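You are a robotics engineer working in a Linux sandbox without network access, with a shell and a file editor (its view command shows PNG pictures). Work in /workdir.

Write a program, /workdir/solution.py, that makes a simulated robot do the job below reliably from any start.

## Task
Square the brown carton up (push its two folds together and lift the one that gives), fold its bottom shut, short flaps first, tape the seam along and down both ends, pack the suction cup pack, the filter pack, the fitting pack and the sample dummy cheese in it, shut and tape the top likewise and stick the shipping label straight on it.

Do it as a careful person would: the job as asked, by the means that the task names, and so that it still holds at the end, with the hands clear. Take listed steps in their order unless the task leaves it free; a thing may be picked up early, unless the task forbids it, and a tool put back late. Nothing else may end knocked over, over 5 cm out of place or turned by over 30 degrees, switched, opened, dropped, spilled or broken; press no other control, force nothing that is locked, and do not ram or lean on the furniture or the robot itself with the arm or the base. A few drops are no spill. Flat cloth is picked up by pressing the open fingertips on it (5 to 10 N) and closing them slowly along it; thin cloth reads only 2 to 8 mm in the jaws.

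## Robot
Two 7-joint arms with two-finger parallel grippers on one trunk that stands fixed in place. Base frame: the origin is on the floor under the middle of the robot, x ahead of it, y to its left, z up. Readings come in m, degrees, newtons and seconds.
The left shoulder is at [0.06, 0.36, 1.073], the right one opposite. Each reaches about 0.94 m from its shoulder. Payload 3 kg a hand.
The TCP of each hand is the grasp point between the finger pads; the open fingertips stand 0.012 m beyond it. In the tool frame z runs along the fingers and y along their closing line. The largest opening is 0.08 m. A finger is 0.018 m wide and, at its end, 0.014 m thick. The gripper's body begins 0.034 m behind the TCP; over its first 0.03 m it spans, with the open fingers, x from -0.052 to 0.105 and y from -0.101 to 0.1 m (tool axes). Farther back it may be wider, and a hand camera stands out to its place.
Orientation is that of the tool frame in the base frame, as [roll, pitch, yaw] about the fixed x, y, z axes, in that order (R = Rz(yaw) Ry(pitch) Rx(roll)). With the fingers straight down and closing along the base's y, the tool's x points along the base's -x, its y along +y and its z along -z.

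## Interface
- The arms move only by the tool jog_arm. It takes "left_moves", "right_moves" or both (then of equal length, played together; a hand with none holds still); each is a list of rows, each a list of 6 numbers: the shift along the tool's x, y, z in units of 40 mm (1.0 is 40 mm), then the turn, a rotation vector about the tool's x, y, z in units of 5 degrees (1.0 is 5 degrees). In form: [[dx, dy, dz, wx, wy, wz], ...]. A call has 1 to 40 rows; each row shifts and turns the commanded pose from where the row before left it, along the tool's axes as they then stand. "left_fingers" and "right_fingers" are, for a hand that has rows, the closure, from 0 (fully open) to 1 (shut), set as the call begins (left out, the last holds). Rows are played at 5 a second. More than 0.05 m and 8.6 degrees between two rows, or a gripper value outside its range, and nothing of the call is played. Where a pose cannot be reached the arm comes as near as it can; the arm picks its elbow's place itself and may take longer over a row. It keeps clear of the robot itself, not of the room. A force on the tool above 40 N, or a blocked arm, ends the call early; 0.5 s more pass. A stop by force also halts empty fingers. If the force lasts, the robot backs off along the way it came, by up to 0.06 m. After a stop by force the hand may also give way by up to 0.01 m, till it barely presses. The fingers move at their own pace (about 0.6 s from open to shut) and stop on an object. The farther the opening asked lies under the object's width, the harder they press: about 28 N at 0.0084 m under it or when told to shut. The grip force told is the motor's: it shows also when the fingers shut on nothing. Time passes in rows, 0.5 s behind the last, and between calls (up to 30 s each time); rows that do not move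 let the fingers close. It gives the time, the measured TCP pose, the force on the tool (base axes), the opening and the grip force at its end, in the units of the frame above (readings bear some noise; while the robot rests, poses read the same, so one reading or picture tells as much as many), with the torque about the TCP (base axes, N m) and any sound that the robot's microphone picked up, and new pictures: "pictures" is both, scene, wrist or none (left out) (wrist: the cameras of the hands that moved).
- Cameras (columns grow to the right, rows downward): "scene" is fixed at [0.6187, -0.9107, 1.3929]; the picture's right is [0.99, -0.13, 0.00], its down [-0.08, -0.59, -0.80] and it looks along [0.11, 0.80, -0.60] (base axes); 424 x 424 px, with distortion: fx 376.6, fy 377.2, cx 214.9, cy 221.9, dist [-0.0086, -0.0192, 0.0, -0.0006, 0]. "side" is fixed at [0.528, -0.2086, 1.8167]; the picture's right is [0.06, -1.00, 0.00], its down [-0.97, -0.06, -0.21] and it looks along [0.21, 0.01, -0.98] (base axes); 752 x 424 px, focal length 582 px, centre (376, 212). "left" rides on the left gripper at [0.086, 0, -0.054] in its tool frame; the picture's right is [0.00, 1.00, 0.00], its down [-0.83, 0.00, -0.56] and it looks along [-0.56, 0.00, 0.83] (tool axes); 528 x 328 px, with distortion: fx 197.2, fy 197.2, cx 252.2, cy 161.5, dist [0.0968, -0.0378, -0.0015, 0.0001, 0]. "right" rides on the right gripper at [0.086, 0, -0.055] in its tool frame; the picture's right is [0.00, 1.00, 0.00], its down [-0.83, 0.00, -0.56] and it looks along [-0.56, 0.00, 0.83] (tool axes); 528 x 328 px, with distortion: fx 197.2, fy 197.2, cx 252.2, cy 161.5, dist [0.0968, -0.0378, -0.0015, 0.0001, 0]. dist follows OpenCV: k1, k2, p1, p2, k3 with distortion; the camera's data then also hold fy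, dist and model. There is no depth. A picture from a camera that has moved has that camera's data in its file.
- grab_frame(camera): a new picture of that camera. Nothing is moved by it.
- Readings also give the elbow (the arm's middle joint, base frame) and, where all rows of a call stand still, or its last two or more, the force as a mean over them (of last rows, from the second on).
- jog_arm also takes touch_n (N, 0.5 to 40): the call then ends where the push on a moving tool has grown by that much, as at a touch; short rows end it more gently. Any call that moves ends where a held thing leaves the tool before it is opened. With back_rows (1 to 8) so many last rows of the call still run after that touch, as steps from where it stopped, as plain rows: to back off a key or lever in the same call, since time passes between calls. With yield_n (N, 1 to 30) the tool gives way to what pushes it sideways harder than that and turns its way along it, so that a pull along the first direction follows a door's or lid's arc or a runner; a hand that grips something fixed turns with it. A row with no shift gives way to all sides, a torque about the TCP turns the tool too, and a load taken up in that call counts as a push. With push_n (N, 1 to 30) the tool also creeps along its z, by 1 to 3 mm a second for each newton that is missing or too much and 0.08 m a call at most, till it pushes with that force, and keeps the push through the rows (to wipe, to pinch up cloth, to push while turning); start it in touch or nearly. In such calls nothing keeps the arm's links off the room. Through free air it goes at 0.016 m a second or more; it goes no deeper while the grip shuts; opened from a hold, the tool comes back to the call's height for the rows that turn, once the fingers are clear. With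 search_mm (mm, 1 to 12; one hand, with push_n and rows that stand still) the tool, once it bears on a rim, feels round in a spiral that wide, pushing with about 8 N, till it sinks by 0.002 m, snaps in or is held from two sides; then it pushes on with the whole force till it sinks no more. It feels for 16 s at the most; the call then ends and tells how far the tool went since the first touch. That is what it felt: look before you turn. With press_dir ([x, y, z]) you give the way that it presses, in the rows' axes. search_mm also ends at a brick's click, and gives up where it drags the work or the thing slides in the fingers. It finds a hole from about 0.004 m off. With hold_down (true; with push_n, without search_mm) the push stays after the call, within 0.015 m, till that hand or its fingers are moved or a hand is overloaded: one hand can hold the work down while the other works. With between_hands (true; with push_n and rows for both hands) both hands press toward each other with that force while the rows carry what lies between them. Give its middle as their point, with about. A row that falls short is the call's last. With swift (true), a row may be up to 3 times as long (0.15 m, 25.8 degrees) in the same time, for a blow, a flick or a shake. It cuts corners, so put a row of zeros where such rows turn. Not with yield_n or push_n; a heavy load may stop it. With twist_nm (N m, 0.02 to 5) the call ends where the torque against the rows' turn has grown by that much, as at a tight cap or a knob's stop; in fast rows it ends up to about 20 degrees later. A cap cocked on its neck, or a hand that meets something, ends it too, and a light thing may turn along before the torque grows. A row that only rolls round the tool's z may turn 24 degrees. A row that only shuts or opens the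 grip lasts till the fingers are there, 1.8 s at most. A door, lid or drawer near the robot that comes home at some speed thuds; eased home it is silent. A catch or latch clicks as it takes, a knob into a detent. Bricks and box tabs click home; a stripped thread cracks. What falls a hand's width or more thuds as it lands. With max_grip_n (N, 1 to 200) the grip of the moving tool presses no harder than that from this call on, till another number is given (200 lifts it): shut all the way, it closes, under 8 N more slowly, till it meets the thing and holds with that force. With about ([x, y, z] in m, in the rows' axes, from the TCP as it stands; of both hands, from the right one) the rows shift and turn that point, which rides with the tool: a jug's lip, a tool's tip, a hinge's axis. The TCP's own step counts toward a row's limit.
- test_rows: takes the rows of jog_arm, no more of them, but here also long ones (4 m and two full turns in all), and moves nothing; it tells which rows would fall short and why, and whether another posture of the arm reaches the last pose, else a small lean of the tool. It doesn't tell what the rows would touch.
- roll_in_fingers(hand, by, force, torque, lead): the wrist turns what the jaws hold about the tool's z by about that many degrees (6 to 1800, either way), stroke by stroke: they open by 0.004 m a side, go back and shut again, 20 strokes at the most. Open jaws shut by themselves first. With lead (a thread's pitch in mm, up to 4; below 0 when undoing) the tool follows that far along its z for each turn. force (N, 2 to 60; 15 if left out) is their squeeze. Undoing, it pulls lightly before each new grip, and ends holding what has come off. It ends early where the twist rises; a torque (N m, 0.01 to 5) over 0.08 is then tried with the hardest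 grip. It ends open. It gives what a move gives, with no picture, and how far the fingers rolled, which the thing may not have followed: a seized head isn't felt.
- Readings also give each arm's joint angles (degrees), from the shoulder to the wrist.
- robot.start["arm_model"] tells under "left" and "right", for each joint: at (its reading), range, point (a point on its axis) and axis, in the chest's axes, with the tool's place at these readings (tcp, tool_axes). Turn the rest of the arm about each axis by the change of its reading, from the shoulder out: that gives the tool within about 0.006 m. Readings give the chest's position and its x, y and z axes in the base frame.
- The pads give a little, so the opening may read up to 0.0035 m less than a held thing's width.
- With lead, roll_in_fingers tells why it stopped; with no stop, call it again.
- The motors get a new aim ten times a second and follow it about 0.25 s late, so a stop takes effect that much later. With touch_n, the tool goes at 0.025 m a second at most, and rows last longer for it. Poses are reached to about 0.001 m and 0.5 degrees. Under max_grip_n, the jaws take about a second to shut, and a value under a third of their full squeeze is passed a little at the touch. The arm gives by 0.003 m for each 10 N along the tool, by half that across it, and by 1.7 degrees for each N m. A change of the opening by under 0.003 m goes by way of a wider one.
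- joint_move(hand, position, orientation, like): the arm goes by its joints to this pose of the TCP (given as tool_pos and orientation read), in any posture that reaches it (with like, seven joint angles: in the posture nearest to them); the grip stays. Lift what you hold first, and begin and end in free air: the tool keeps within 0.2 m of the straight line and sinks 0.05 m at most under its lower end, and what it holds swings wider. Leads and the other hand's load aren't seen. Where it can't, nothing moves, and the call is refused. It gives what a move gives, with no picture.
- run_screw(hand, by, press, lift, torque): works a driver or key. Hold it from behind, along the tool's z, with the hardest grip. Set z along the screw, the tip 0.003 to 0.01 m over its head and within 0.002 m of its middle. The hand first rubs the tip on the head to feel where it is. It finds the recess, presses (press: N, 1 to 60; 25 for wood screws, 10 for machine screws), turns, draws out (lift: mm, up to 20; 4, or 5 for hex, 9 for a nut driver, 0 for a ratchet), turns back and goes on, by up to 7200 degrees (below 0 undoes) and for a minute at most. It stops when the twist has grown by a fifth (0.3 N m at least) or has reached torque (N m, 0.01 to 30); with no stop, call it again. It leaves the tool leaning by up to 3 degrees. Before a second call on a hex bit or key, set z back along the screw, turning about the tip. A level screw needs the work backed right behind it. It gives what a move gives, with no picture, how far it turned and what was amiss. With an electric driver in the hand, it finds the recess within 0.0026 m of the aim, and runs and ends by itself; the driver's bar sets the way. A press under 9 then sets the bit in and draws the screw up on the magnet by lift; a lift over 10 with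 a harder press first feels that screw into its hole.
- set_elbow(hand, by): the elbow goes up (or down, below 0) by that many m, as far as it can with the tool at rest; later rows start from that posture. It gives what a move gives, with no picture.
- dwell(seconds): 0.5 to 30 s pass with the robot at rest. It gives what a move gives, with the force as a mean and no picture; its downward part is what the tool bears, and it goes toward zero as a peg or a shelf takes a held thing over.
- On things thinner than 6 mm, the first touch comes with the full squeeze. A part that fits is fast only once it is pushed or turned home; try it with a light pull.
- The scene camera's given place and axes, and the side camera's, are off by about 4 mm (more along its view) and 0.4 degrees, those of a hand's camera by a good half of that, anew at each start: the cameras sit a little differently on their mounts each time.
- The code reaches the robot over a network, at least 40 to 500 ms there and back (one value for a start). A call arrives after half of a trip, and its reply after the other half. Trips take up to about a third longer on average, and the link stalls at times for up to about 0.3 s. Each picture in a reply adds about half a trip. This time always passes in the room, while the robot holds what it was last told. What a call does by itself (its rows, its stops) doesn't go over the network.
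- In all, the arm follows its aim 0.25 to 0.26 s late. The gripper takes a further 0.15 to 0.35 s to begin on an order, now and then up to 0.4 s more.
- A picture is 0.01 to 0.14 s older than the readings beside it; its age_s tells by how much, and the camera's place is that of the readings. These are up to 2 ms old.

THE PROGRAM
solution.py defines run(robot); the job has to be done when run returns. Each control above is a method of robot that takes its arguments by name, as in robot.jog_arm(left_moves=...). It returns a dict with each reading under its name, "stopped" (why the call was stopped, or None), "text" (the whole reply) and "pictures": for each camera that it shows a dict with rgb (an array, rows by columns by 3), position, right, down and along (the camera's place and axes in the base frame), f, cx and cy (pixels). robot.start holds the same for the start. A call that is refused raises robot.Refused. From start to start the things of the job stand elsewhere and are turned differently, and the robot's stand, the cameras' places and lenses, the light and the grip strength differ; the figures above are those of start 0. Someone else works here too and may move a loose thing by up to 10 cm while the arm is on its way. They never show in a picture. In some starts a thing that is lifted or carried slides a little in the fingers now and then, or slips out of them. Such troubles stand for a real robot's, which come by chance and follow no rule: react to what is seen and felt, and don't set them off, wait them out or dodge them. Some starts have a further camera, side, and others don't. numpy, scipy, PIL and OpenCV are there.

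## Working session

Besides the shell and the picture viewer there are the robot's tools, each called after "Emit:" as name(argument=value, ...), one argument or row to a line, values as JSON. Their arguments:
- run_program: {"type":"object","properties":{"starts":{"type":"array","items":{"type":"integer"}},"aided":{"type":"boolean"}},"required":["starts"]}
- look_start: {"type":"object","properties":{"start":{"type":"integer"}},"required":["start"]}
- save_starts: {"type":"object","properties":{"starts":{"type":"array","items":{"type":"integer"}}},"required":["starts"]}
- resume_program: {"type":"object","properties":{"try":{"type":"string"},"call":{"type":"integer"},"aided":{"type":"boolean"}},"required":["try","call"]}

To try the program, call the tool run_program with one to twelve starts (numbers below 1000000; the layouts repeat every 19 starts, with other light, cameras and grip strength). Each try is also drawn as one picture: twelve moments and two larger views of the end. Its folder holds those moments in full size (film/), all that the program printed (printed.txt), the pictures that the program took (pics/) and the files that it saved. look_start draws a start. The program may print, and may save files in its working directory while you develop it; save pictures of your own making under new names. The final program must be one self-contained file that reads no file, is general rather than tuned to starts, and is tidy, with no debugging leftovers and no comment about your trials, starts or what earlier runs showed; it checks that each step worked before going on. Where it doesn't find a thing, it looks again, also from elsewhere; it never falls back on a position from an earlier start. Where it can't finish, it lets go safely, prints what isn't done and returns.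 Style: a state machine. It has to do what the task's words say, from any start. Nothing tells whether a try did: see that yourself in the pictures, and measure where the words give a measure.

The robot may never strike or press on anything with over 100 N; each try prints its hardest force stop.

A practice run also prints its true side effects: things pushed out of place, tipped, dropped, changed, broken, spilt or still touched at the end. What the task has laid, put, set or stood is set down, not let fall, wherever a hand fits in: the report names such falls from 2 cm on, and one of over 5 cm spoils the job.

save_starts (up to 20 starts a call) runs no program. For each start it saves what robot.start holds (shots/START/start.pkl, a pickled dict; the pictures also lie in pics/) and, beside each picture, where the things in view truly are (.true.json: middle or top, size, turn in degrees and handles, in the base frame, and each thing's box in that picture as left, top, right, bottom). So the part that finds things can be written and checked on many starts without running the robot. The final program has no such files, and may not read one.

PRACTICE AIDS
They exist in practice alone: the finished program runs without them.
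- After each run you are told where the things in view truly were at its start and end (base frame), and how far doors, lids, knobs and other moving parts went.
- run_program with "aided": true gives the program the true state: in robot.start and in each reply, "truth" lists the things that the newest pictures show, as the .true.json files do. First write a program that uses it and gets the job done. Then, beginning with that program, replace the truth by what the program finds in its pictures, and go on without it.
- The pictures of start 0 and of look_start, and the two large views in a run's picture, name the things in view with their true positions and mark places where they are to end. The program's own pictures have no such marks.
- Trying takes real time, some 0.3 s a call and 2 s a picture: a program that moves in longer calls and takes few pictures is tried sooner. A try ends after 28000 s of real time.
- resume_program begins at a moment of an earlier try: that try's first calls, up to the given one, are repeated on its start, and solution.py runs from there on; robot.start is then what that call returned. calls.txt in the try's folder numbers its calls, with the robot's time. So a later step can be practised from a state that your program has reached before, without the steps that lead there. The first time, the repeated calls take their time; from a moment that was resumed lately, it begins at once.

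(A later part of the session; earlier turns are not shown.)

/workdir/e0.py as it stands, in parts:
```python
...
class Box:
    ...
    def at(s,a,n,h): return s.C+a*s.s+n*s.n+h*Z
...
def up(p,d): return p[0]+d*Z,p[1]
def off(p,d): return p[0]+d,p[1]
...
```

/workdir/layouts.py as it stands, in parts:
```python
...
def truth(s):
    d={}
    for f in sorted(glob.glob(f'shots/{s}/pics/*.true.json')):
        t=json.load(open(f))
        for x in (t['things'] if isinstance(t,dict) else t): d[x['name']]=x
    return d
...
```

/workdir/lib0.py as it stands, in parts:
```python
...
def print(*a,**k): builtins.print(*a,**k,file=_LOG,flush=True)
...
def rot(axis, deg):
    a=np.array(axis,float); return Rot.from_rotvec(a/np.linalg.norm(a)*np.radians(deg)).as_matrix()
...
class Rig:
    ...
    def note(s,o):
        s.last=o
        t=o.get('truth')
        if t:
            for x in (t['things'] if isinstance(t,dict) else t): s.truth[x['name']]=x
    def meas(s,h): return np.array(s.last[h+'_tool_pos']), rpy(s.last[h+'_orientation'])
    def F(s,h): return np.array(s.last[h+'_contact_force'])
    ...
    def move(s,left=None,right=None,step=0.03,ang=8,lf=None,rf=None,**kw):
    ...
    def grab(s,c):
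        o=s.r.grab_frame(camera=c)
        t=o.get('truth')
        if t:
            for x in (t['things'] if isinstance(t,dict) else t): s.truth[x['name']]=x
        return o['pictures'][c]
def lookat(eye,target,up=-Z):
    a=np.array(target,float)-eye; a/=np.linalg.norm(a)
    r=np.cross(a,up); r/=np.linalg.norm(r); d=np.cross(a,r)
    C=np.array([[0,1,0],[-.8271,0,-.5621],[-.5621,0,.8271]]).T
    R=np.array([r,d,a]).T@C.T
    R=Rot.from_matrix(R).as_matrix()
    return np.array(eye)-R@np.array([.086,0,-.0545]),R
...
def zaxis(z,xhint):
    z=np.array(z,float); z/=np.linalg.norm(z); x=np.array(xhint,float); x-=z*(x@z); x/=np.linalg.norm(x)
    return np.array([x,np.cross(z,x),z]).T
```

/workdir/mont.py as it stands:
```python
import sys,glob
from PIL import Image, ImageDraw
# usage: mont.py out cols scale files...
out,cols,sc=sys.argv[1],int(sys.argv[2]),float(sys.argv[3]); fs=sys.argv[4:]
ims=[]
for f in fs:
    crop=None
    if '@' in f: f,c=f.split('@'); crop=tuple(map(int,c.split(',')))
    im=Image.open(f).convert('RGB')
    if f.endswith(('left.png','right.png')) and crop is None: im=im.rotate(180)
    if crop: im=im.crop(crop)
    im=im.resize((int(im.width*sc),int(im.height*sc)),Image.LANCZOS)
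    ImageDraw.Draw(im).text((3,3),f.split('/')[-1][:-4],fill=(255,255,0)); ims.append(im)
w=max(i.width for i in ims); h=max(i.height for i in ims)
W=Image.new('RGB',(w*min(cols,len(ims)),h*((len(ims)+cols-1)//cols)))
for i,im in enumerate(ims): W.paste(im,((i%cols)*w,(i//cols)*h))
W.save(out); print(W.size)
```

Emit:
resume_program(
  try="028_start2",
  call=265,
  aided=true,
)

```text
start 2: the program ran to its end; ended at 489 s after 21 calls; force stops 0; side effects: sp label is still touched; picture: runs/030_start2/film.png
truly, at the start (base frame, m): brown carton middle [0.665, -0.135, 0.742], turned -91.0 degrees; suction cup pack middle [0.629, 0.198, 0.758], turned 148.0 degrees; brown carton inside top [0.623, -0.134, 0.818], turned -91.0 degrees; filter pack middle [0.646, 0.057, 0.76], turned 95.0 degrees; fitting pack middle [0.74, 0.186, 0.754], turned 160.0 degrees; sample dummy cheese middle [0.776, 0.021, 0.758], turned -95.0 degrees; shipping label middle [0.87, 0.115, 0.815], turned -90.0 degrees; brown carton back bottom flap middle [0.576, -0.283, 0.751], turned to 0.0 degrees (shut 90.0, open 0.0); brown carton right bottom flap middle [0.579, -0.313, 0.744], turned to -0.0 degrees (shut 90.0, open 0.0); brown carton front bottom flap middle [0.579, -0.133, 0.742], turned to 0.0 degrees (shut 90.0, open 0.0); brown carton left bottom flap middle [0.584, -0.103, 0.748], turned to 0.0 degrees (shut 90.0, open 0.0); brown carton back wall middle [0.662, -0.285, 0.751], turned to 178.0 degrees (shut 90.0, open 0.0); brown carton right wall middle [0.662, -0.315, 0.744], turned to 2.0 degrees (shut 90.0, open 0.0); brown carton left wall middle [0.666, -0.105, 0.748], turned to 2.0 degrees (shut 90.0, open 0.0); brown carton back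 top flap middle [0.749, -0.287, 0.751], turned to 0.0 degrees (shut 90.0, open 0.0); brown carton right top flap middle [0.744, -0.317, 0.744], turned to -0.0 degrees (shut 90.0, open 0.0)
truly, at the end (base frame, m): brown carton middle [0.697, -0.097, 0.864], turned -180.0 degrees; suction cup pack middle [0.629, 0.198, 0.758], turned 148.0 degrees; brown carton inside top [0.697, -0.174, 0.906], turned -180.0 degrees; filter pack middle [0.646, 0.057, 0.76], turned 95.0 degrees; fitting pack middle [0.74, 0.186, 0.754], turned 160.0 degrees; sample dummy cheese middle [0.776, 0.021, 0.758], turned -95.0 degrees; shipping label middle [0.807, 0.115, 0.859], turned -89.0 degrees; label feeder middle [0.896, 0.115, 0.777], turned -90.0 degrees; brown carton front top flap middle [0.697, -0.096, 0.778], turned to -1.7 degrees (shut 90.0, open 0.0); brown carton front bottom flap middle [0.697, -0.135, 0.912], turned to 90.0 degrees (shut 90.0, open 0.0); brown carton left bottom flap middle [0.763, -0.173, 0.908], turned to 89.7 degrees (shut 90.0, open 0.0); brown carton left wall middle [0.801, -0.174, 0.864], turned to 87.7 degrees (shut 90.0, open 0.0); brown carton left top flap middle [0.802, -0.174, 0.782], turned to -1.0 degrees (shut 90.0, open 0.0); brown carton right bottom flap middle [0.626, -0.175, 0.908], turned to 89.7 degrees (shut 90.0, open 0.0); brown carton back bottom flap middle [0.691, -0.213, 0.912], turned to 90.0 degrees (shut 90.0, open 0.0); brown carton right wall middle [0.587, -0.174, 0.864], turned to 87.7 degrees (shut 90.0, open 0.0)
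truly, parts that move: brown carton back bottom flap turns from 90 (shut) to 0 (open) degrees: 0 at the start, 0 to 90 on the way, 90 at the end; brown carton right bottom flap turns from 90 (shut) to 0 (open) degrees: -0 at the start, -0 to 89.7 on the way, 89.7 at the end; brown carton front bottom flap turns from 90 (shut) to 0 (open) degrees: 0 at the start, 0 to 90 on the way, 90 at the end; brown carton left bottom flap turns from 90 (shut) to 0 (open) degrees: 0 at the start, 0 to 89.7 on the way, 89.7 at the end; brown carton back wall turns from 90 (shut) to 0 (open) degrees: 178 at the start, 92.3 to 178 on the way, 92.3 at the end; brown carton right wall turns from 90 (shut) to 0 (open) degrees: 2 at the start, 2 to 87.7 on the way, 87.7 at the end; brown carton left wall turns from 90 (shut) to 0 (open) degrees: 2 at the start, 2 to 87.7 on the way, 87.7 at the end; brown carton back top flap turns from 90 (shut) to 0 (open) degrees: 0 at the start, 0 to 1.2 on the way, 1.2 at the end
```

```bash
cd /workdir; d=$(ls -d runs/*|tail -1); cat $d/log.txt; python mont.py v/a.png 3 1 $(ls $d/pics/*left.png|tail -2) $(ls $d/pics/*right.png|tail -7)
```

```text
[] t=453.5 stop=None
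    l [0.5245, 0.1324, 1.064] [179.2, 48.6, 177.2] F [-0.1, -0.2, -0.1] T [-0.01, -0.02, 0.01] w 0.0563 0.0 q [149.8, 24.5, -128.8, 150.4, -49.2, -0.8, 73.5]
    r [0.8226, -0.2112, 0.967] [-180.0, 15.1, -66.6] F [-0.8, 0.7, 0.0] T [-0.03, 0.04, 0.0] w 0.0559 0.1 q [19.7, 60.3, -28.9, 43.7, 39.1, 86.7, -115.1]
[] t=461.5 stop=None
    l [0.8241, 0.1385, 0.8561] [-180.0, 36.1, 104.6] F [-0.4, -0.4, 0.9] T [0.01, 0.01, -0.04] w 0.0563 0.0 q [154.8, -72.9, -123.3, 73.4, -27.4, 41.0, -60.1]
    r [0.5506, -0.4506, 1.0514] [179.6, -0.2, -179.9] F [0.2, 0.2, 1.4] T [0.0, 0.01, -0.01] w 0.0559 0.0 q [95.4, 21.2, -110.3, 128.6, 23.1, 61.5, -28.0]
[] t=466.8 stop=None
    l [0.7797, 0.1143, 0.8147] [128.1, -0.4, 89.9] F [0.0, -0.5, 0.5] T [-0.01, 0.03, 0.0] w 0.0401 0.2 q [155.9, -67.5, -126.5, 93.4, -134.0, 42.9, 12.4]
    r [0.5508, -0.4502, 1.0514] [179.6, -0.2, -179.9] F [-1.0, -0.3, 0.6] T [-0.01, 0.01, -0.01] w 0.0559 0.2 q [95.4, 21.2, -110.3, 128.6, 23.2, 61.5, -28.0]
   >> right hand out of reach, approached as far as the arm can: row 20 (row 20: the arm is stretched; short by 0.007 m and 1.0 degrees)
[in] [0.8195, 0.1136, 0.8151] F[1.2, -0.5, -0.3] T[0.02, 0.0, 0.02] w0.0401 Fl[1.2, -0.5, -0.3]
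[shut] [0.8198, 0.1134, 0.8247] F[-2.2, 1.9, 17.9] T[-0.04, -0.5, 0.12] w0.0067 Fl[-2.2, 1.9, 17.9]
{'name': 'shipping label', 'centre': [0.871, 0.115, 0.82], 'size': [0.076, 0.114, 0.0], 'yaw': -90.0, 'tilt': 0, 'foot_top_z': [0.815, 0.825]}
[pull] [0.818, 0.1138, 0.831] F[8.5, -1.7, 13.2] T[-0.11, -0.52, -0.02] w0.0023 Fl[8.5, -1.7, 13.2]
{'name': 'shipping label', 'centre': [0.866, 0.115, 0.833], 'size': [0.076, 0.114, 0.0], 'yaw': -90.0, 'tilt': 31, 'foot_top_z': [0.815, 0.852]}
[pull] [0.8111, 0.1142, 0.8365] F[4.3, -0.2, 6.9] T[-0.09, -0.25, 0.02] w0.0003 Fl[4.3, -0.2, 6.9]
{'name': 'shipping label', 'centre': [0.856, 0.115, 0.838], 'size': [0.076, 0.114, 0.0], 'yaw': -90.0, 'tilt': 39, 'foot_top_z': [0.815, 0.861]}
[pull] [0.7999, 0.1148, 0.8494] F[0.1, 0.1, -0.3] T[0.02, -0.01, 0.04] w0.0003 Fl[0.1, 0.1, -0.3]
{'name': 'shipping label', 'centre': [0.851, 0.116, 0.833], 'size': [0.076, 0.114, 0.0], 'yaw': -89.0, 'tilt': 16, 'foot_top_z': [0.815, 0.851]}
[pull] [0.7846, 0.1135, 0.8751] F[0.0, 0.1, 0.6] T[0.0, 0.01, -0.01] w0.0003 Fl[0.0, 0.1, 0.6]
{'name': 'shipping label', 'centre': [0.832, 0.115, 0.845], 'size': [0.076, 0.114, 0.0], 'yaw': -89.0, 'tilt': 32, 'foot_top_z': [0.815, 0.876]}
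[pull] [0.7692, 0.1137, 0.9001] F[0.7, -1.2, 0.2] T[-0.01, 0.03, 0.0] w0.0003 Fl[0.7, -1.2, 0.2]
{'name': 'shipping label', 'centre': [0.807, 0.115, 0.859], 'size': [0.076, 0.114, 0.0], 'yaw': -89.0, 'tilt': 50, 'foot_top_z': [0.817, 0.901]}
(1584, 984)
```

View /workdir/v/a.png

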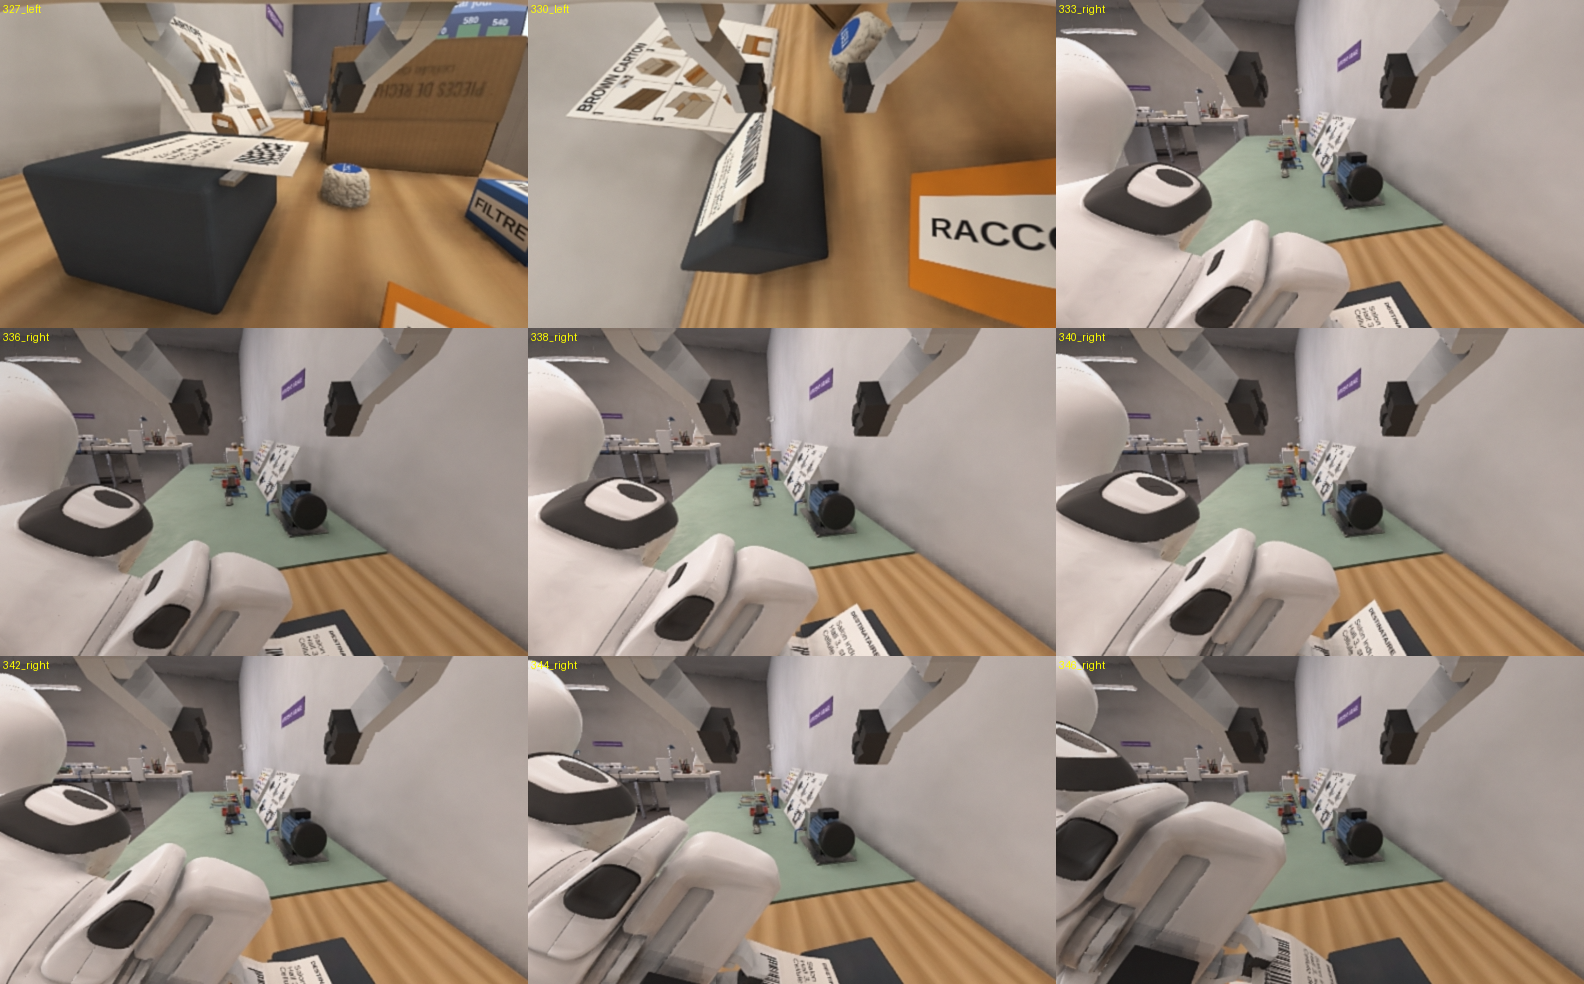

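```bash
cd /workdir; tail -1 runs/030_start2/calls.txt; cat >> e0.py <<'EOF'
def pinch(P,d,pitch):
    k=np.radians(pitch); return P,zaxis(d*np.cos(k)-Z*np.sin(k),np.cross(Z,d))
def lab(g,tag):
    g.truth.pop('shipping label',0); g.grab('right'); g.grab('scene'); t=g.truth.get('shipping label',{}); print(tag,g.last['left_tool_pos'],g.F('left'),t.get('centre'),t.get('yaw'),t.get('tilt'),t.get('foot_top_z'))
EOF
cat > e1.py <<'EOF'
def run(robot):
    g=Rig(robot); B=Box([.694,-.174],0,.914); d=X
    W=lookat(np.array([.72,-.35,.975]),B.at(-.02,0,.03))
    p=g.meas('left'); g.move(left=up(p,.15),right=[up(W,.1)]); g.move(right=W)
    g.move(left=pinch(B.at(-.05,0,.13),d,38)); lab(g,'hang38')
    g.move(left=pinch(B.at(-.05,0,.13),d,20)); lab(g,'hang20')
    g.move(left=pinch(B.at(-.05,0,.13),d,0)); lab(g,'hang0')
    g.move(left=pinch(B.at(-.05,0,.13),d,60)); lab(g,'hang60')
    g.move(left=pinch(B.at(-.05,0,.13),d,38)); lab(g,'hang38')
    for h in (.1,.08,.06,.04):
        g.move(left=pinch(B.at(-.05,0,h),d,38),step=.01); lab(g,'low%g'%h)
EOF
cat lib0.py e0.py e1.py > solution.py
```

```text
286 488.4 s grab_frame
```

Emit:
resume_program(
  try="030_start2",
  call=286,
  aided=true,
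)

```text
start 2: the program ran to its end; ended at 512 s after 29 calls; force stops 0; side effects: sp label is still touched; picture: runs/031_start2/film.png
truly, at the start (base frame, m): brown carton middle [0.665, -0.135, 0.742], turned -91.0 degrees; suction cup pack middle [0.629, 0.198, 0.758], turned 148.0 degrees; brown carton inside top [0.623, -0.134, 0.818], turned -91.0 degrees; filter pack middle [0.646, 0.057, 0.76], turned 95.0 degrees; fitting pack middle [0.74, 0.186, 0.754], turned 160.0 degrees; sample dummy cheese middle [0.776, 0.021, 0.758], turned -95.0 degrees; shipping label middle [0.87, 0.115, 0.815], turned -90.0 degrees; brown carton back bottom flap middle [0.576, -0.283, 0.751], turned to 0.0 degrees (shut 90.0, open 0.0); brown carton right bottom flap middle [0.579, -0.313, 0.744], turned to -0.0 degrees (shut 90.0, open 0.0); brown carton front bottom flap middle [0.579, -0.133, 0.742], turned to 0.0 degrees (shut 90.0, open 0.0); brown carton left bottom flap middle [0.584, -0.103, 0.748], turned to 0.0 degrees (shut 90.0, open 0.0); brown carton back wall middle [0.662, -0.285, 0.751], turned to 178.0 degrees (shut 90.0, open 0.0); brown carton right wall middle [0.662, -0.315, 0.744], turned to 2.0 degrees (shut 90.0, open 0.0); brown carton left wall middle [0.666, -0.105, 0.748], turned to 2.0 degrees (shut 90.0, open 0.0); brown carton back top flap middle [0.749, -0.287, 0.751], turned to 0.0 degrees (shut 90.0, open 0.0); brown carton right top flap middle [0.744, -0.317, 0.744], turned to -0.0 degrees (shut 90.0, open 0.0)
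truly, at the end (base frame, m): brown carton middle [0.697, -0.097, 0.864], turned -180.0 degrees; suction cup pack middle [0.629, 0.198, 0.758], turned 148.0 degrees; brown carton inside top [0.697, -0.174, 0.906], turned -180.0 degrees; filter pack middle [0.646, 0.057, 0.76], turned 95.0 degrees; fitting pack middle [0.74, 0.186, 0.754], turned 160.0 degrees; sample dummy cheese middle [0.776, 0.021, 0.758], turned -95.0 degrees; shipping label middle [0.719, -0.089, 1.004], turned -90.0 degrees; brown carton back bottom flap middle [0.691, -0.213, 0.912], turned to 90.0 degrees (shut 90.0, open 0.0); brown carton back wall middle [0.691, -0.251, 0.864], turned to 92.3 degrees (shut 90.0, open 0.0); brown carton right bottom flap middle [0.626, -0.175, 0.908], turned to 89.7 degrees (shut 90.0, open 0.0); brown carton left bottom flap middle [0.763, -0.173, 0.908], turned to 89.7 degrees (shut 90.0, open 0.0); brown carton front bottom flap middle [0.697, -0.135, 0.912], turned to 90.0 degrees (shut 90.0, open 0.0); brown carton left wall middle [0.801, -0.174, 0.864], turned to 87.7 degrees (shut 90.0, open 0.0); brown carton right wall middle [0.587, -0.174, 0.864], turned to 87.7 degrees (shut 90.0, open 0.0); brown carton back top flap middle [0.691, -0.25, 0.778], turned to 1.2 degrees (shut 90.0, open 0.0); brown carton left top flap middle [0.802, -0.174, 0.782], turned to -1.0 degrees (shut 90.0, open 0.0)
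truly, parts that move: brown carton back bottom flap turns from 90 (shut) to 0 (open) degrees: 0 at the start, 0 to 90 on the way, 90 at the end; brown carton right bottom flap turns from 90 (shut) to 0 (open) degrees: -0 at the start, -0 to 89.7 on the way, 89.7 at the end; brown carton front bottom flap turns from 90 (shut) to 0 (open) degrees: 0 at the start, 0 to 90 on the way, 90 at the end; brown carton left bottom flap turns from 90 (shut) to 0 (open) degrees: 0 at the start, 0 to 89.7 on the way, 89.7 at the end; brown carton back wall turns from 90 (shut) to 0 (open) degrees: 178 at the start, 92.3 to 178 on the way, 92.3 at the end; brown carton right wall turns from 90 (shut) to 0 (open) degrees: 2 at the start, 2 to 87.7 on the way, 87.7 at the end; brown carton left wall turns from 90 (shut) to 0 (open) degrees: 2 at the start, 2 to 87.7 on the way, 87.7 at the end; brown carton back top flap turns from 90 (shut) to 0 (open) degrees: 0 at the start, 0 to 1.2 on the way, 1.2 at the end
```

```bash
cd /workdir; d=$(ls -d runs/*|tail -1); cat $d/log.txt; python mont.py v/a.png 3 1 $(ls $d/pics/*right.png|tail -9)
```

```text
   >> left hand out of reach, approached as far as the arm can: row 8 (row 8: joint 1 at its end (1 is at the shoulder); short by 0.008 m and 0.0 degrees)
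hang38 [0.681, -0.0885, 1.0448] [ 0.   0.3 -1. ] [0.718, -0.088, 1.004] -90.0 50 [0.963, 1.046]
   >> left hand out of reach, approached as far as the arm can: row 1 (row 1: joint 1 at its end (1 is at the shoulder); short by 0.024 m and 4.0 degrees)
hang20 [0.6811, -0.0881, 1.0455] [-0.2 -0.4  0.3] [0.719, -0.088, 1.005] -90.0 49 [0.964, 1.047]
   >> left hand out of reach, approached as far as the arm can: row 1 (row 1: joint 1 at its end (1 is at the shoulder); short by 0.019 m and 7.0 degrees)
hang0 [0.6805, -0.0897, 1.0458] [-1.   0.4  0.8] [0.719, -0.089, 1.006] -90.0 49 [0.965, 1.047]
   >> left hand out of reach, approached as far as the arm can: row 1 (row 1: joint 1 at its end (1 is at the shoulder); short by 0.023 m and 6.0 degrees)
hang60 [0.6808, -0.0892, 1.0457] [-0.7  0.2  1.1] [0.719, -0.089, 1.006] -90.0 49 [0.965, 1.047]
   >> left hand out of reach, approached as far as the arm can: row 1 (row 1: joint 1 at its end (1 is at the shoulder); short by 0.023 m and 0.0 degrees)
hang38 [0.6808, -0.0892, 1.0457] [-0.2  0.3  0.5] [0.719, -0.089, 1.006] -90.0 49 [0.965, 1.047]
   >> left hand out of reach, approached as far as the arm can: row 1 (row 1: joint 1 at its end (1 is at the shoulder); short by 0.01 m and 0.0 degrees)
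low0.1 [0.6808, -0.0892, 1.0457] [ 0.4 -0.6 -0.5] [0.719, -0.089, 1.006] -90.0 49 [0.965, 1.047]
   >> left hand out of reach, approached as far as the arm can: row 1 (row 1: joint 1 at its end (1 is at the shoulder); short by 0.01 m and 0.0 degrees)
low0.08 [0.6809, -0.0891, 1.0453] [0.  0.8 0.3] [0.719, -0.089, 1.005] -90.0 49 [0.964, 1.046]
   >> left hand out of reach, approached as far as the arm can: row 1 (row 1: joint 1 at its end (1 is at the shoulder); short by 0.008 m and 0.0 degrees)
low0.06 [0.6808, -0.0892, 1.0453] [-0.6  0.1  0. ] [0.719, -0.089, 1.005] -90.0 49 [0.964, 1.046]
   >> left hand out of reach, approached as far as the arm can: row 1 (row 1: joint 1 at its end (1 is at the shoulder); short by 0.009 m and 0.0 degrees)
low0.04 [0.681, -0.0892, 1.0442] [-0.2 -0.3  1. ] [0.719, -0.089, 1.004] -90.0 49 [0.963, 1.045]
(1584, 984)
```

View /workdir/v/a.png

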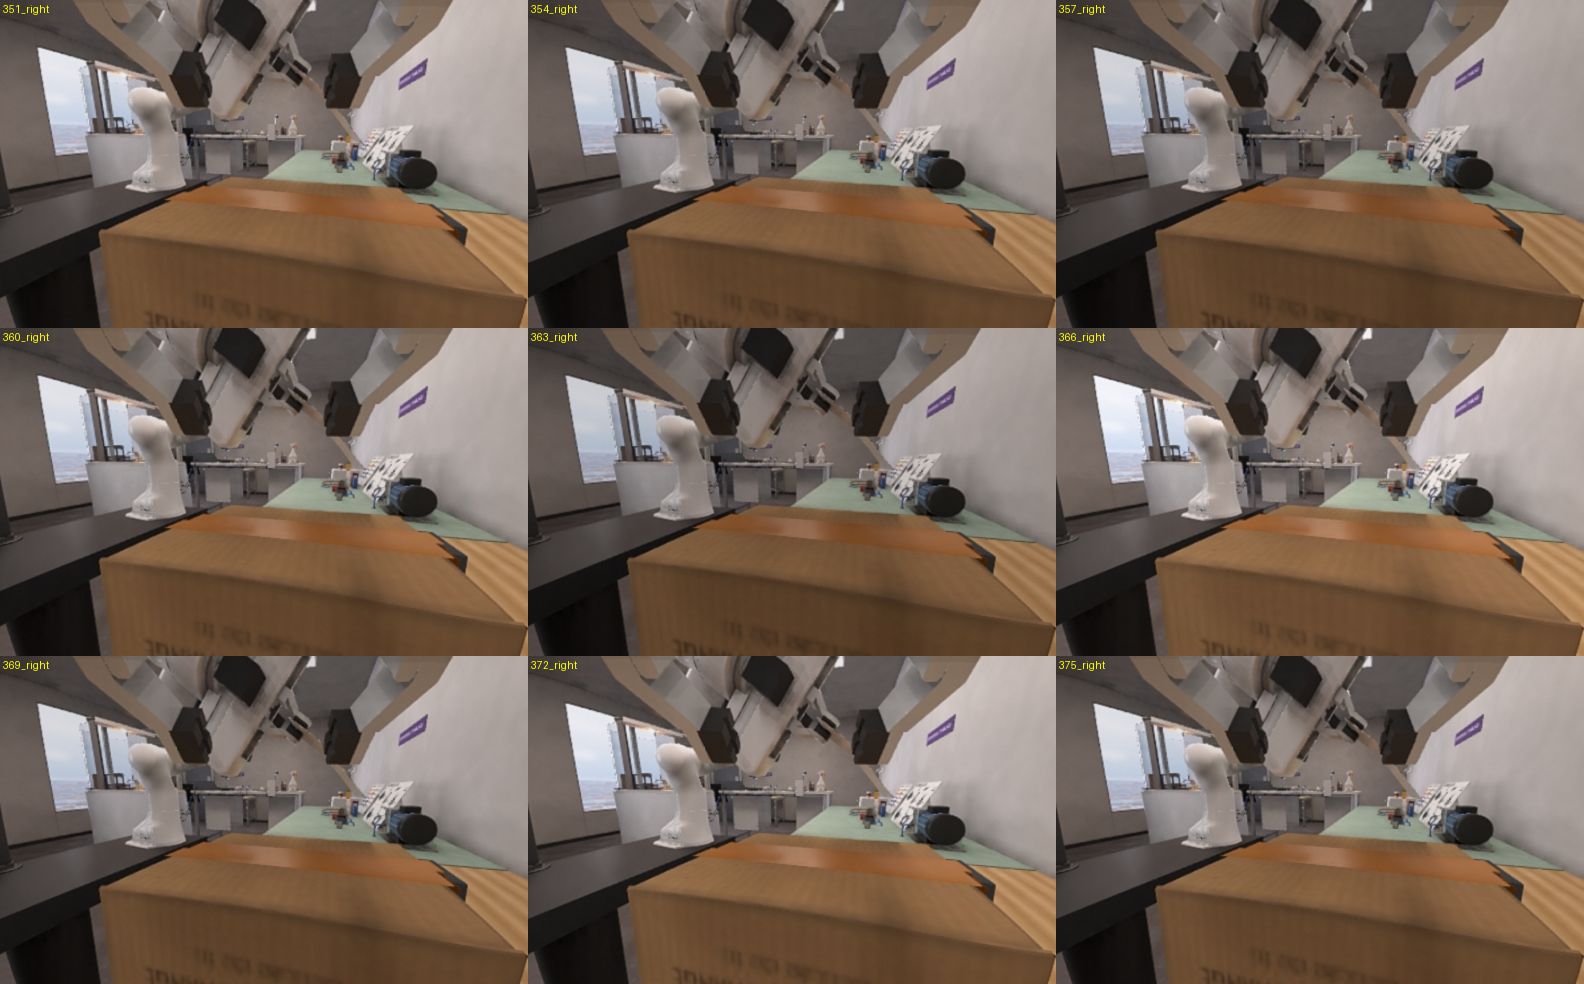

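```bash
cd /workdir; cat kin.py | head -60; cat >> e0.py <<'EOF'
def jm(g,h,P,like):
    try:
        o=g.r.joint_move(hand=h,position=[float(x) for x in P[0]],orientation=[float(x) for x in Rot.from_matrix(P[1]).as_euler('xyz',degrees=True)],like=[float(x) for x in like])
        g.note(o); g.cmd[h]=g.meas(h); print('jm',h,o['time'],o[h+'_joint angles'],o['stopped']); return True
    except g.r.Refused as e: print('refused',e); return False
def qs(g,h='left'): print('   q',g.last['time'],g.last[h+'_joint angles'],g.last[h+'_elbow'])
EOF
cat > e1.py <<'EOF'
def run(robot):
    g=Rig(robot); B=Box([.694,-.174],0,.914); d=X; qs(g)
    q=g.last['left_joint angles']; like=[q[0]-180,-q[1],q[2]+180]+q[3:]
    if not jm(g,'left',g.meas('left'),like):
        g.move(left=pinch(np.array([.6,.1,1.1]),d,38)); qs(g)
        q=g.last['left_joint angles']; like=[q[0]-180,-q[1],q[2]+180]+q[3:]
        jm(g,'left',g.meas('left'),like)
    W=lookat(np.array([.72,-.35,.975]),B.at(-.02,0,.03))
    g.move(left=pinch(B.at(-.05,0,.13),d,38)); lab(g,'hang38'); qs(g)
    for h in (.1,.08,.06,.04):
        g.move(left=pinch(B.at(-.05,0,h),d,38),step=.01); lab(g,'low%g'%h)
    g.move(left=pinch(B.at(-.05,0,.08),d,38),step=.01); lab(g,'up')
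EOF
cat lib0.py e0.py e1.py > solution.py
```

```text
import numpy as np
from scipy.spatial.transform import Rotation as Rot
np.set_printoptions(precision=3, suppress=True, linewidth=160)
X,Y,Z=np.eye(3)
DOWN=np.diag([-1.,1,-1])
def rot(axis, deg):
    a=np.array(axis,float); return Rot.from_rotvec(a/np.linalg.norm(a)*np.radians(deg)).as_matrix()
def zaxis(z,xhint):
    z=np.array(z,float); z/=np.linalg.norm(z); x=np.array(xhint,float); x=x-z*(x@z); x/=np.linalg.norm(x)
    return np.array([x,np.cross(z,x),z]).T
import pickle
M=pickle.load(open('/workdir/shots/0/start.pkl','rb'))['arm_model']
def rv(a,t):
    K=np.array([[0,-a[2],a[1]],[a[2],0,-a[0]],[-a[1],a[0],0]]); return np.eye(3)+np.sin(t)*K+(1-np.cos(t))*K@K
class Arm:
    def __init__(s,h):
        m=M[h]; s.at=np.array(m['at']); s.lim=np.array(m['range']); s.P=np.array(m['point'])+[0,0,1.073]
        s.A=np.array(m['axis']); s.A/=np.linalg.norm(s.A,axis=1)[:,None]; s.tcp=np.array(m['tcp'])+[0,0,1.073]; s.R0=Rot.from_matrix(np.array(m['tool_axes']).T).as_matrix()
    def fk(s,q):
        R=np.eye(3); t=np.zeros(3); P=[];A=[]
        for i in range(7):
            P.append(R@s.P[i]+t); A.append(R@s.A[i])
            r=rv(s.A[i],np.radians(q[i]-s.at[i])); t=t+R@(s.P[i]-r@s.P[i]); R=R@r
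        return R@s.tcp+t,R@s.R0,np.array(P),np.array(A)
    def ik(s,p,R,q,it=60,center=0.3):
        q=np.array(q,float); mid=s.lim.mean(1); half=(s.lim[:,1]-s.lim[:,0])/2
        for k in range(it):
            pp,RR,P,A=s.fk(q)
            e=np.r_[p-pp,0.3*Rot.from_matrix(R@RR.T).as_rotvec()]
            J=np.r_[np.cross(A,pp-P).T,0.3*A.T]
            Ji=J.T@np.linalg.inv(J@J.T+1e-4*np.eye(6))
            g=-center*((q-mid)/half)**5*(k<it-8)
            d=Ji@e+(np.eye(7)-np.linalg.pinv(J)@J)@g
            d*=min(1,0.2/max(1e-9,abs(d).max()))
            q=np.clip(q+np.degrees(d),s.lim[:,0],s.lim[:,1])
        pp,RR,P,A=s.fk(q)
        return q,np.linalg.norm(p-pp)+0.3*Rot.from_matrix(R@RR.T).magnitude()
    def margin(s,q): return np.minimum(q-s.lim[:,0],s.lim[:,1]-q)
    def follow(s,poses,q=None,n=6,show=True):
        q=s.at.copy() if q is None else q; out=[]
        for p,R in poses:
            p0,R0,_,_=s.fk(q); w=Rot.from_matrix(R0.T@R).as_rotvec(); worst=0; mm=999
            for j in range(1,n+1):
                q,e=s.ik(p0+(np.array(p)-p0)*j/n,R0@Rot.from_rotvec(w*j/n).as_matrix(),q,it=22); worst=max(worst,e); mm=min(mm,s.margin(q).min())
            out.append((q,worst,mm))
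            if show: print('  ',np.array(p),'q',np.round(q).astype(int),'err %.3f'%worst,'margin %.0f'%mm,'j',s.margin(q).argmin()+1,'elbow',np.round(s.fk(q)[2][3],2))
        return out
L,Rr=Arm('left'),Arm('right')
```

Emit:
resume_program(
  try="031_start2",
  call=291,
  aided=true,
)

```text
start 2: the program ran to its end; ended at 517 s after 19 calls; force stops 0; side effects: sp label is still touched; picture: runs/032_start2/film.png
truly, at the start (base frame, m): brown carton middle [0.665, -0.135, 0.742], turned -91.0 degrees; suction cup pack middle [0.629, 0.198, 0.758], turned 148.0 degrees; brown carton inside top [0.623, -0.134, 0.818], turned -91.0 degrees; filter pack middle [0.646, 0.057, 0.76], turned 95.0 degrees; fitting pack middle [0.74, 0.186, 0.754], turned 160.0 degrees; sample dummy cheese middle [0.776, 0.021, 0.758], turned -95.0 degrees; shipping label middle [0.87, 0.115, 0.815], turned -90.0 degrees; brown carton back bottom flap middle [0.576, -0.283, 0.751], turned to 0.0 degrees (shut 90.0, open 0.0); brown carton right bottom flap middle [0.579, -0.313, 0.744], turned to -0.0 degrees (shut 90.0, open 0.0); brown carton front bottom flap middle [0.579, -0.133, 0.742], turned to 0.0 degrees (shut 90.0, open 0.0); brown carton left bottom flap middle [0.584, -0.103, 0.748], turned to 0.0 degrees (shut 90.0, open 0.0); brown carton back wall middle [0.662, -0.285, 0.751], turned to 178.0 degrees (shut 90.0, open 0.0); brown carton right wall middle [0.662, -0.315, 0.744], turned to 2.0 degrees (shut 90.0, open 0.0); brown carton left wall middle [0.666, -0.105, 0.748], turned to 2.0 degrees (shut 90.0, open 0.0); brown carton back top flap middle [0.749, -0.287, 0.751], turned to 0.0 degrees (shut 90.0, open 0.0); brown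 carton right top flap middle [0.744, -0.317, 0.744], turned to -0.0 degrees (shut 90.0, open 0.0)
truly, at the end (base frame, m): brown carton middle [0.697, -0.097, 0.864], turned -180.0 degrees; brown carton inside top [0.697, -0.174, 0.906], turned -180.0 degrees; filter pack middle [0.646, 0.057, 0.76], turned 95.0 degrees; fitting pack middle [0.74, 0.186, 0.754], turned 160.0 degrees; sample dummy cheese middle [0.776, 0.021, 0.758], turned -95.0 degrees; shipping label middle [0.682, -0.174, 0.955], turned -90.0 degrees; brown carton right bottom flap middle [0.626, -0.175, 0.908], turned to 89.7 degrees (shut 90.0, open 0.0); brown carton back bottom flap middle [0.691, -0.213, 0.912], turned to 90.0 degrees (shut 90.0, open 0.0); brown carton front bottom flap middle [0.697, -0.135, 0.912], turned to 90.0 degrees (shut 90.0, open 0.0); brown carton back wall middle [0.691, -0.251, 0.864], turned to 92.3 degrees (shut 90.0, open 0.0); brown carton left bottom flap middle [0.763, -0.173, 0.908], turned to 89.7 degrees (shut 90.0, open 0.0); brown carton right wall middle [0.587, -0.174, 0.864], turned to 87.7 degrees (shut 90.0, open 0.0); brown carton left wall middle [0.801, -0.174, 0.864], turned to 87.7 degrees (shut 90.0, open 0.0); brown carton right top flap middle [0.587, -0.174, 0.782], turned to 0.0 degrees (shut 90.0, open 0.0); brown carton back top flap middle [0.691, -0.25, 0.778], turned to 1.2 degrees (shut 90.0, open 0.0); brown carton front top flap middle [0.697, -0.096, 0.778], turned to -1.7 degrees (shut 90.0, open 0.0)
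truly, parts that move: brown carton back bottom flap turns from 90 (shut) to 0 (open) degrees: 0 at the start, 0 to 90 on the way, 90 at the end; brown carton right bottom flap turns from 90 (shut) to 0 (open) degrees: -0 at the start, -0 to 89.7 on the way, 89.7 at the end; brown carton front bottom flap turns from 90 (shut) to 0 (open) degrees: 0 at the start, 0 to 90 on the way, 90 at the end; brown carton left bottom flap turns from 90 (shut) to 0 (open) degrees: 0 at the start, 0 to 89.7 on the way, 89.7 at the end; brown carton back wall turns from 90 (shut) to 0 (open) degrees: 178 at the start, 92.3 to 178 on the way, 92.3 at the end; brown carton right wall turns from 90 (shut) to 0 (open) degrees: 2 at the start, 2 to 87.7 on the way, 87.7 at the end; brown carton left wall turns from 90 (shut) to 0 (open) degrees: 2 at the start, 2 to 87.7 on the way, 87.7 at the end; brown carton back top flap turns from 90 (shut) to 0 (open) degrees: 0 at the start, 0 to 1.2 on the way, 1.2 at the end
```

```bash
cd /workdir; d=$(ls -d runs/*|tail -1); cat $d/log.txt; python mont.py v/a.png 3 1.5 $(ls $d/pics/*right.png|tail -6|sed 's/$/@100,110,420,328/'); python -c "
from PIL import Image; Image.open('v/a.png').rotate(180).save('v/a.png')"
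```

```text
   q 497.0 [163.7, -73.3, -90.6, 97.4, -125.4, 81.1, -3.8] [0.3717, 0.3657, 1.1606]
jm left 504.4 [-16.0, 68.4, 85.9, 96.9, -121.0, 77.4, -2.2] None
hang38 [0.6439, -0.1752, 1.0432] [-1.4 -1.  -0.5] [0.682, -0.175, 1.003] -90.0 50 [0.962, 1.045]
   q 506.1 [-1.4, 68.8, 83.0, 87.3, -120.9, 81.7, 0.5] [0.3614, 0.2819, 1.1779]
low0.1 [0.6437, -0.1746, 1.0139] [-0.6  0.2  0. ] [0.681, -0.174, 0.974] -90.0 49 [0.933, 1.015]
low0.08 [0.643, -0.1743, 0.9949] [-0.2 -0.1  0.2] [0.681, -0.174, 0.955] -90.0 49 [0.914, 0.996]
low0.06 [0.6444, -0.1745, 0.9736] [ 0.  -0.8  1.2] [0.691, -0.174, 0.944] -90.0 33 [0.914, 0.975]
low0.04 [0.6444, -0.1747, 0.9538] [ 0.2  0.2 -0.7] [0.695, -0.174, 0.934] -90.0 20 [0.914, 0.955]
up [0.6445, -0.1742, 0.995] [ 0.4 -0.3 -0.4] [0.682, -0.174, 0.955] -90.0 49 [0.914, 0.996]
(1440, 654)
```

View /workdir/v/a.png

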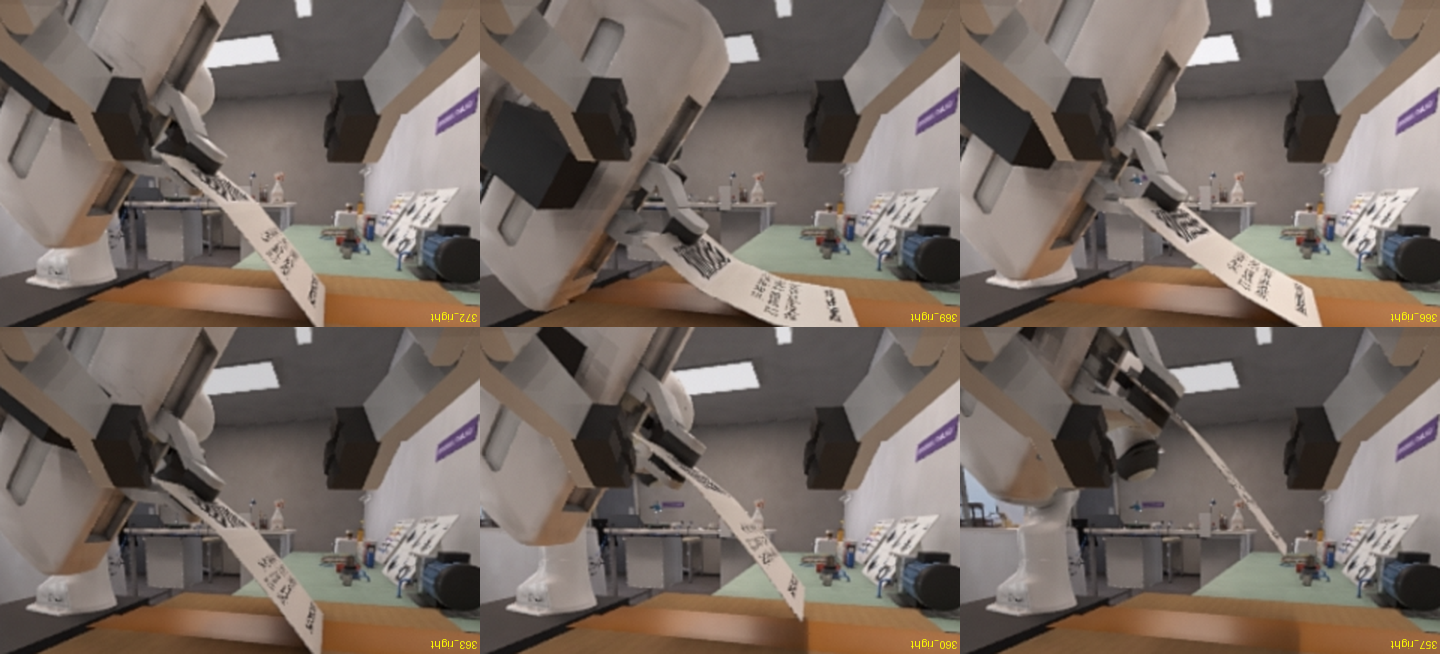

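```bash
cd /workdir; tail -1 runs/032_start2/calls.txt; cat > e1.py <<'EOF'
def run(robot):
    g=Rig(robot); B=Box([.694,-.174],0,.914); d=X; qs(g,'right')
    def lab(tag):
        g.truth.pop('shipping label',0); g.grab('side'); g.grab('right'); t=g.truth.get('shipping label',{}); print(tag,g.last['left_tool_pos'],g.F('left'),g.F('right'),t.get('centre'),t.get('yaw'),t.get('tilt'),t.get('foot_top_z'))
    def pr(a,h): 
        z=rot(Y,15)@-Z; return B.at(a,0,h)-.012*z,zaxis(z,X)
    def pr2(a,h): 
        z=rot(Y,10)@-Z; return B.at(a,0,h)-.012*z,zaxis(z,X)
    g.move(left=pinch(B.at(-.045,0,.032),d,45),step=.01); lab('low')
    g.move(right=[up(g.meas('right'),.08),pr(.06,.1),pr(.042,.015)],rf=.6); lab('over')
    g.move(right=pr(.042,-.01),touch_n=6,step=.003); lab('pressed')
    p=g.meas('right'); g.move(right=[p]*5,push_n=8,press_dir=[float(x) for x in p[1].T@-Z],hold_down=True); lab('hold')
    l=g.meas('left'); g.move(left=[l]*4,lf=.85); lab('open')
    for k in (1,2,4): g.move(left=off(l,-.01*k*X),step=.005); lab('back')
    g.move(left=off(l,-.08*X+.1*Z+.1*Y)); lab('away')
    g.move(right=pr(.042,.03)); lab('lifted')
    for a in (0,-.04):
        g.move(right=pr(a,.012)); g.move(right=pr(a,-.01),touch_n=8,step=.003); g.move(right=pr(a,.03)); lab('dab')
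    g.move(right=pr(-.06,.12)); lab('end')
EOF
cat lib0.py e0.py e1.py > solution.py
```

```text
310 517.2 s grab_frame
```

Emit:
resume_program(
  try="032_start2",
  call=310,
  aided=true,
)

```text
start 2: the program ran to its end; ended at 559 s after 43 calls; force stops 0; side effects: none; picture: runs/033_start2/film.png
truly, at the start (base frame, m): brown carton middle [0.665, -0.135, 0.742], turned -91.0 degrees; suction cup pack middle [0.629, 0.198, 0.758], turned 148.0 degrees; brown carton inside top [0.623, -0.134, 0.818], turned -91.0 degrees; filter pack middle [0.646, 0.057, 0.76], turned 95.0 degrees; fitting pack middle [0.74, 0.186, 0.754], turned 160.0 degrees; sample dummy cheese middle [0.776, 0.021, 0.758], turned -95.0 degrees; shipping label middle [0.87, 0.115, 0.815], turned -90.0 degrees; brown carton back bottom flap middle [0.576, -0.283, 0.751], turned to 0.0 degrees (shut 90.0, open 0.0); brown carton right bottom flap middle [0.579, -0.313, 0.744], turned to -0.0 degrees (shut 90.0, open 0.0); brown carton front bottom flap middle [0.579, -0.133, 0.742], turned to 0.0 degrees (shut 90.0, open 0.0); brown carton left bottom flap middle [0.584, -0.103, 0.748], turned to 0.0 degrees (shut 90.0, open 0.0); brown carton back wall middle [0.662, -0.285, 0.751], turned to 178.0 degrees (shut 90.0, open 0.0); brown carton right wall middle [0.662, -0.315, 0.744], turned to 2.0 degrees (shut 90.0, open 0.0); brown carton left wall middle [0.666, -0.105, 0.748], turned to 2.0 degrees (shut 90.0, open 0.0); brown carton back top flap middle [0.749, -0.287, 0.751], turned to 0.0 degrees (shut 90.0, open 0.0); brown carton right top flap middle [0.744, -0.317, 0.744], turned to -0.0 degrees (shut 90.0, open 0.0)
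truly, at the end (base frame, m): brown carton middle [0.699, -0.096, 0.864], turned 180.0 degrees; suction cup pack middle [0.629, 0.198, 0.758], turned 148.0 degrees; brown carton inside top [0.699, -0.172, 0.906], turned 180.0 degrees; filter pack middle [0.646, 0.057, 0.76], turned 95.0 degrees; fitting pack middle [0.74, 0.186, 0.754], turned 160.0 degrees; sample dummy cheese middle [0.776, 0.021, 0.758], turned -95.0 degrees; shipping label middle [0.695, -0.172, 0.914], turned -90.0 degrees; brown carton right bottom flap middle [0.627, -0.174, 0.908], turned to 89.7 degrees (shut 90.0, open 0.0); brown carton back bottom flap middle [0.693, -0.211, 0.912], turned to 90.0 degrees (shut 90.0, open 0.0); brown carton front bottom flap middle [0.699, -0.134, 0.912], turned to 90.0 degrees (shut 90.0, open 0.0); brown carton right wall middle [0.589, -0.172, 0.864], turned to 87.8 degrees (shut 90.0, open 0.0); brown carton left bottom flap middle [0.765, -0.171, 0.908], turned to 89.7 degrees (shut 90.0, open 0.0); brown carton back wall middle [0.693, -0.249, 0.864], turned to 92.2 degrees (shut 90.0, open 0.0); brown carton right top flap middle [0.589, -0.172, 0.782], turned to 0.0 degrees (shut 90.0, open 0.0); brown carton left wall middle [0.803, -0.173, 0.864], turned to 87.8 degrees (shut 90.0, open 0.0); brown carton front top flap middle [0.699, -0.096, 0.778], turned to 0.5 degrees (shut 90.0, open 0.0)
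truly, parts that move: brown carton back bottom flap turns from 90 (shut) to 0 (open) degrees: 0 at the start, 0 to 90 on the way, 90 at the end; brown carton right bottom flap turns from 90 (shut) to 0 (open) degrees: -0 at the start, -0 to 89.7 on the way, 89.7 at the end; brown carton front bottom flap turns from 90 (shut) to 0 (open) degrees: 0 at the start, 0 to 90 on the way, 90 at the end; brown carton left bottom flap turns from 90 (shut) to 0 (open) degrees: 0 at the start, 0 to 89.7 on the way, 89.7 at the end; brown carton back wall turns from 90 (shut) to 0 (open) degrees: 178 at the start, 92.2 to 178 on the way, 92.2 at the end; brown carton right wall turns from 90 (shut) to 0 (open) degrees: 2 at the start, 2 to 87.8 on the way, 87.8 at the end; brown carton left wall turns from 90 (shut) to 0 (open) degrees: 2 at the start, 2 to 87.8 on the way, 87.8 at the end; brown carton back top flap turns from 90 (shut) to 0 (open) degrees: 0 at the start, 0 to 1.2 on the way, 0 at the end
```

```bash
cd /workdir; d=$(ls -d runs/*|tail -1); cat $d/log.txt; python mont.py v/a.png 4 .75 $(ls $d/pics/*right.png|tail -12)
```

```text
   q 517.6 [25.5, 33.8, -35.3, 91.4, 59.8, 89.5, -130.5] [0.2878, -0.3027, 1.298]
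low [0.6504, -0.1731, 0.9453] [ 0.   0.8 -0.1] [-0.5  0.  -0.9] [0.701, -0.173, 0.93] -90.0 7 [0.914, 0.947]
over [0.6504, -0.1729, 0.9455] [ 0.2 -0.6 -0.3] [-0.6 -0.1  0.3] [0.701, -0.173, 0.93] -90.0 7 [0.914, 0.947]
STOP stopped in row 7 (right hand): the force on the tool changed by as much as was asked; the 
pressed [0.6504, -0.173, 0.9455] [ 1.2 -0.4 -0.7] [-0.1  0.   0.9] [0.701, -0.173, 0.93] -90.0 8 [0.914, 0.947]
hold [0.6505, -0.1729, 0.9456] [ 1.6 -0.1 -0.8] [-2.7 -0.7  7.7] [0.701, -0.173, 0.93] -90.0 9 [0.914, 0.947]
open [0.6521, -0.1713, 0.9452] [ 0.3 -0.5  0.2] [-3.2  0.5  7.9] [0.699, -0.172, 0.929] -90.0 16 [0.914, 0.944]
back [0.6418, -0.1716, 0.9456] [-0.7  1.5  0.3] [-1.   1.9  6.2] [0.697, -0.172, 0.925] -90.0 12 [0.914, 0.937]
back [0.6325, -0.1715, 0.9454] [-0.3  0.3  0.4] [-1.7  0.5  7.8] [0.695, -0.172, 0.914] -90.0 0 [0.914, 0.914]
back [0.6118, -0.1723, 0.946] [-0.4  0.7 -0.3] [-1.6  1.1  9. ] [0.696, -0.173, 0.914] -90.0 0 [0.914, 0.914]
   >> left hand out of reach, approached as far as the arm can: row 4 (row 4: the arm would meet the other arm; short by 0.018 m and 0.0 degrees)
away [0.5838, -0.1037, 1.0136] [-0.3  0.4 -0.3] [-2.6 -0.3  8.4] [0.696, -0.173, 0.914] -90.0 0 [0.914, 0.914]
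lifted [0.5841, -0.1041, 1.0136] [-0.1  0.2  0.2] [ 1.5  0.7 -0.7] [0.695, -0.172, 0.914] -90.0 0 [0.914, 0.914]
   >> right hand out of reach, approached as far as the arm can: row 5 (row 5: the arm would meet the other arm; short by 0.003 m and 0.0 degrees)
dab [0.5841, -0.104, 1.0136] [ 1.2  0.3 -0.3] [-0.2  0.   0.2] [0.695, -0.172, 0.914] -90.0 0 [0.914, 0.914]
STOP stopped in row 6 (right hand): the force on the tool changed by as much as was asked; the 
dab [0.584, -0.1043, 1.0136] [-0.1  0.2 -0.5] [-0.3 -0.6  0.8] [0.695, -0.172, 0.914] -90.0 0 [0.914, 0.914]
end [0.584, -0.1043, 1.0136] [ 0.3 -0.5 -0.5] [ 0.  -0.5 -0.2] [0.695, -0.172, 0.914] -90.0 0 [0.914, 0.914]
(1584, 738)
```

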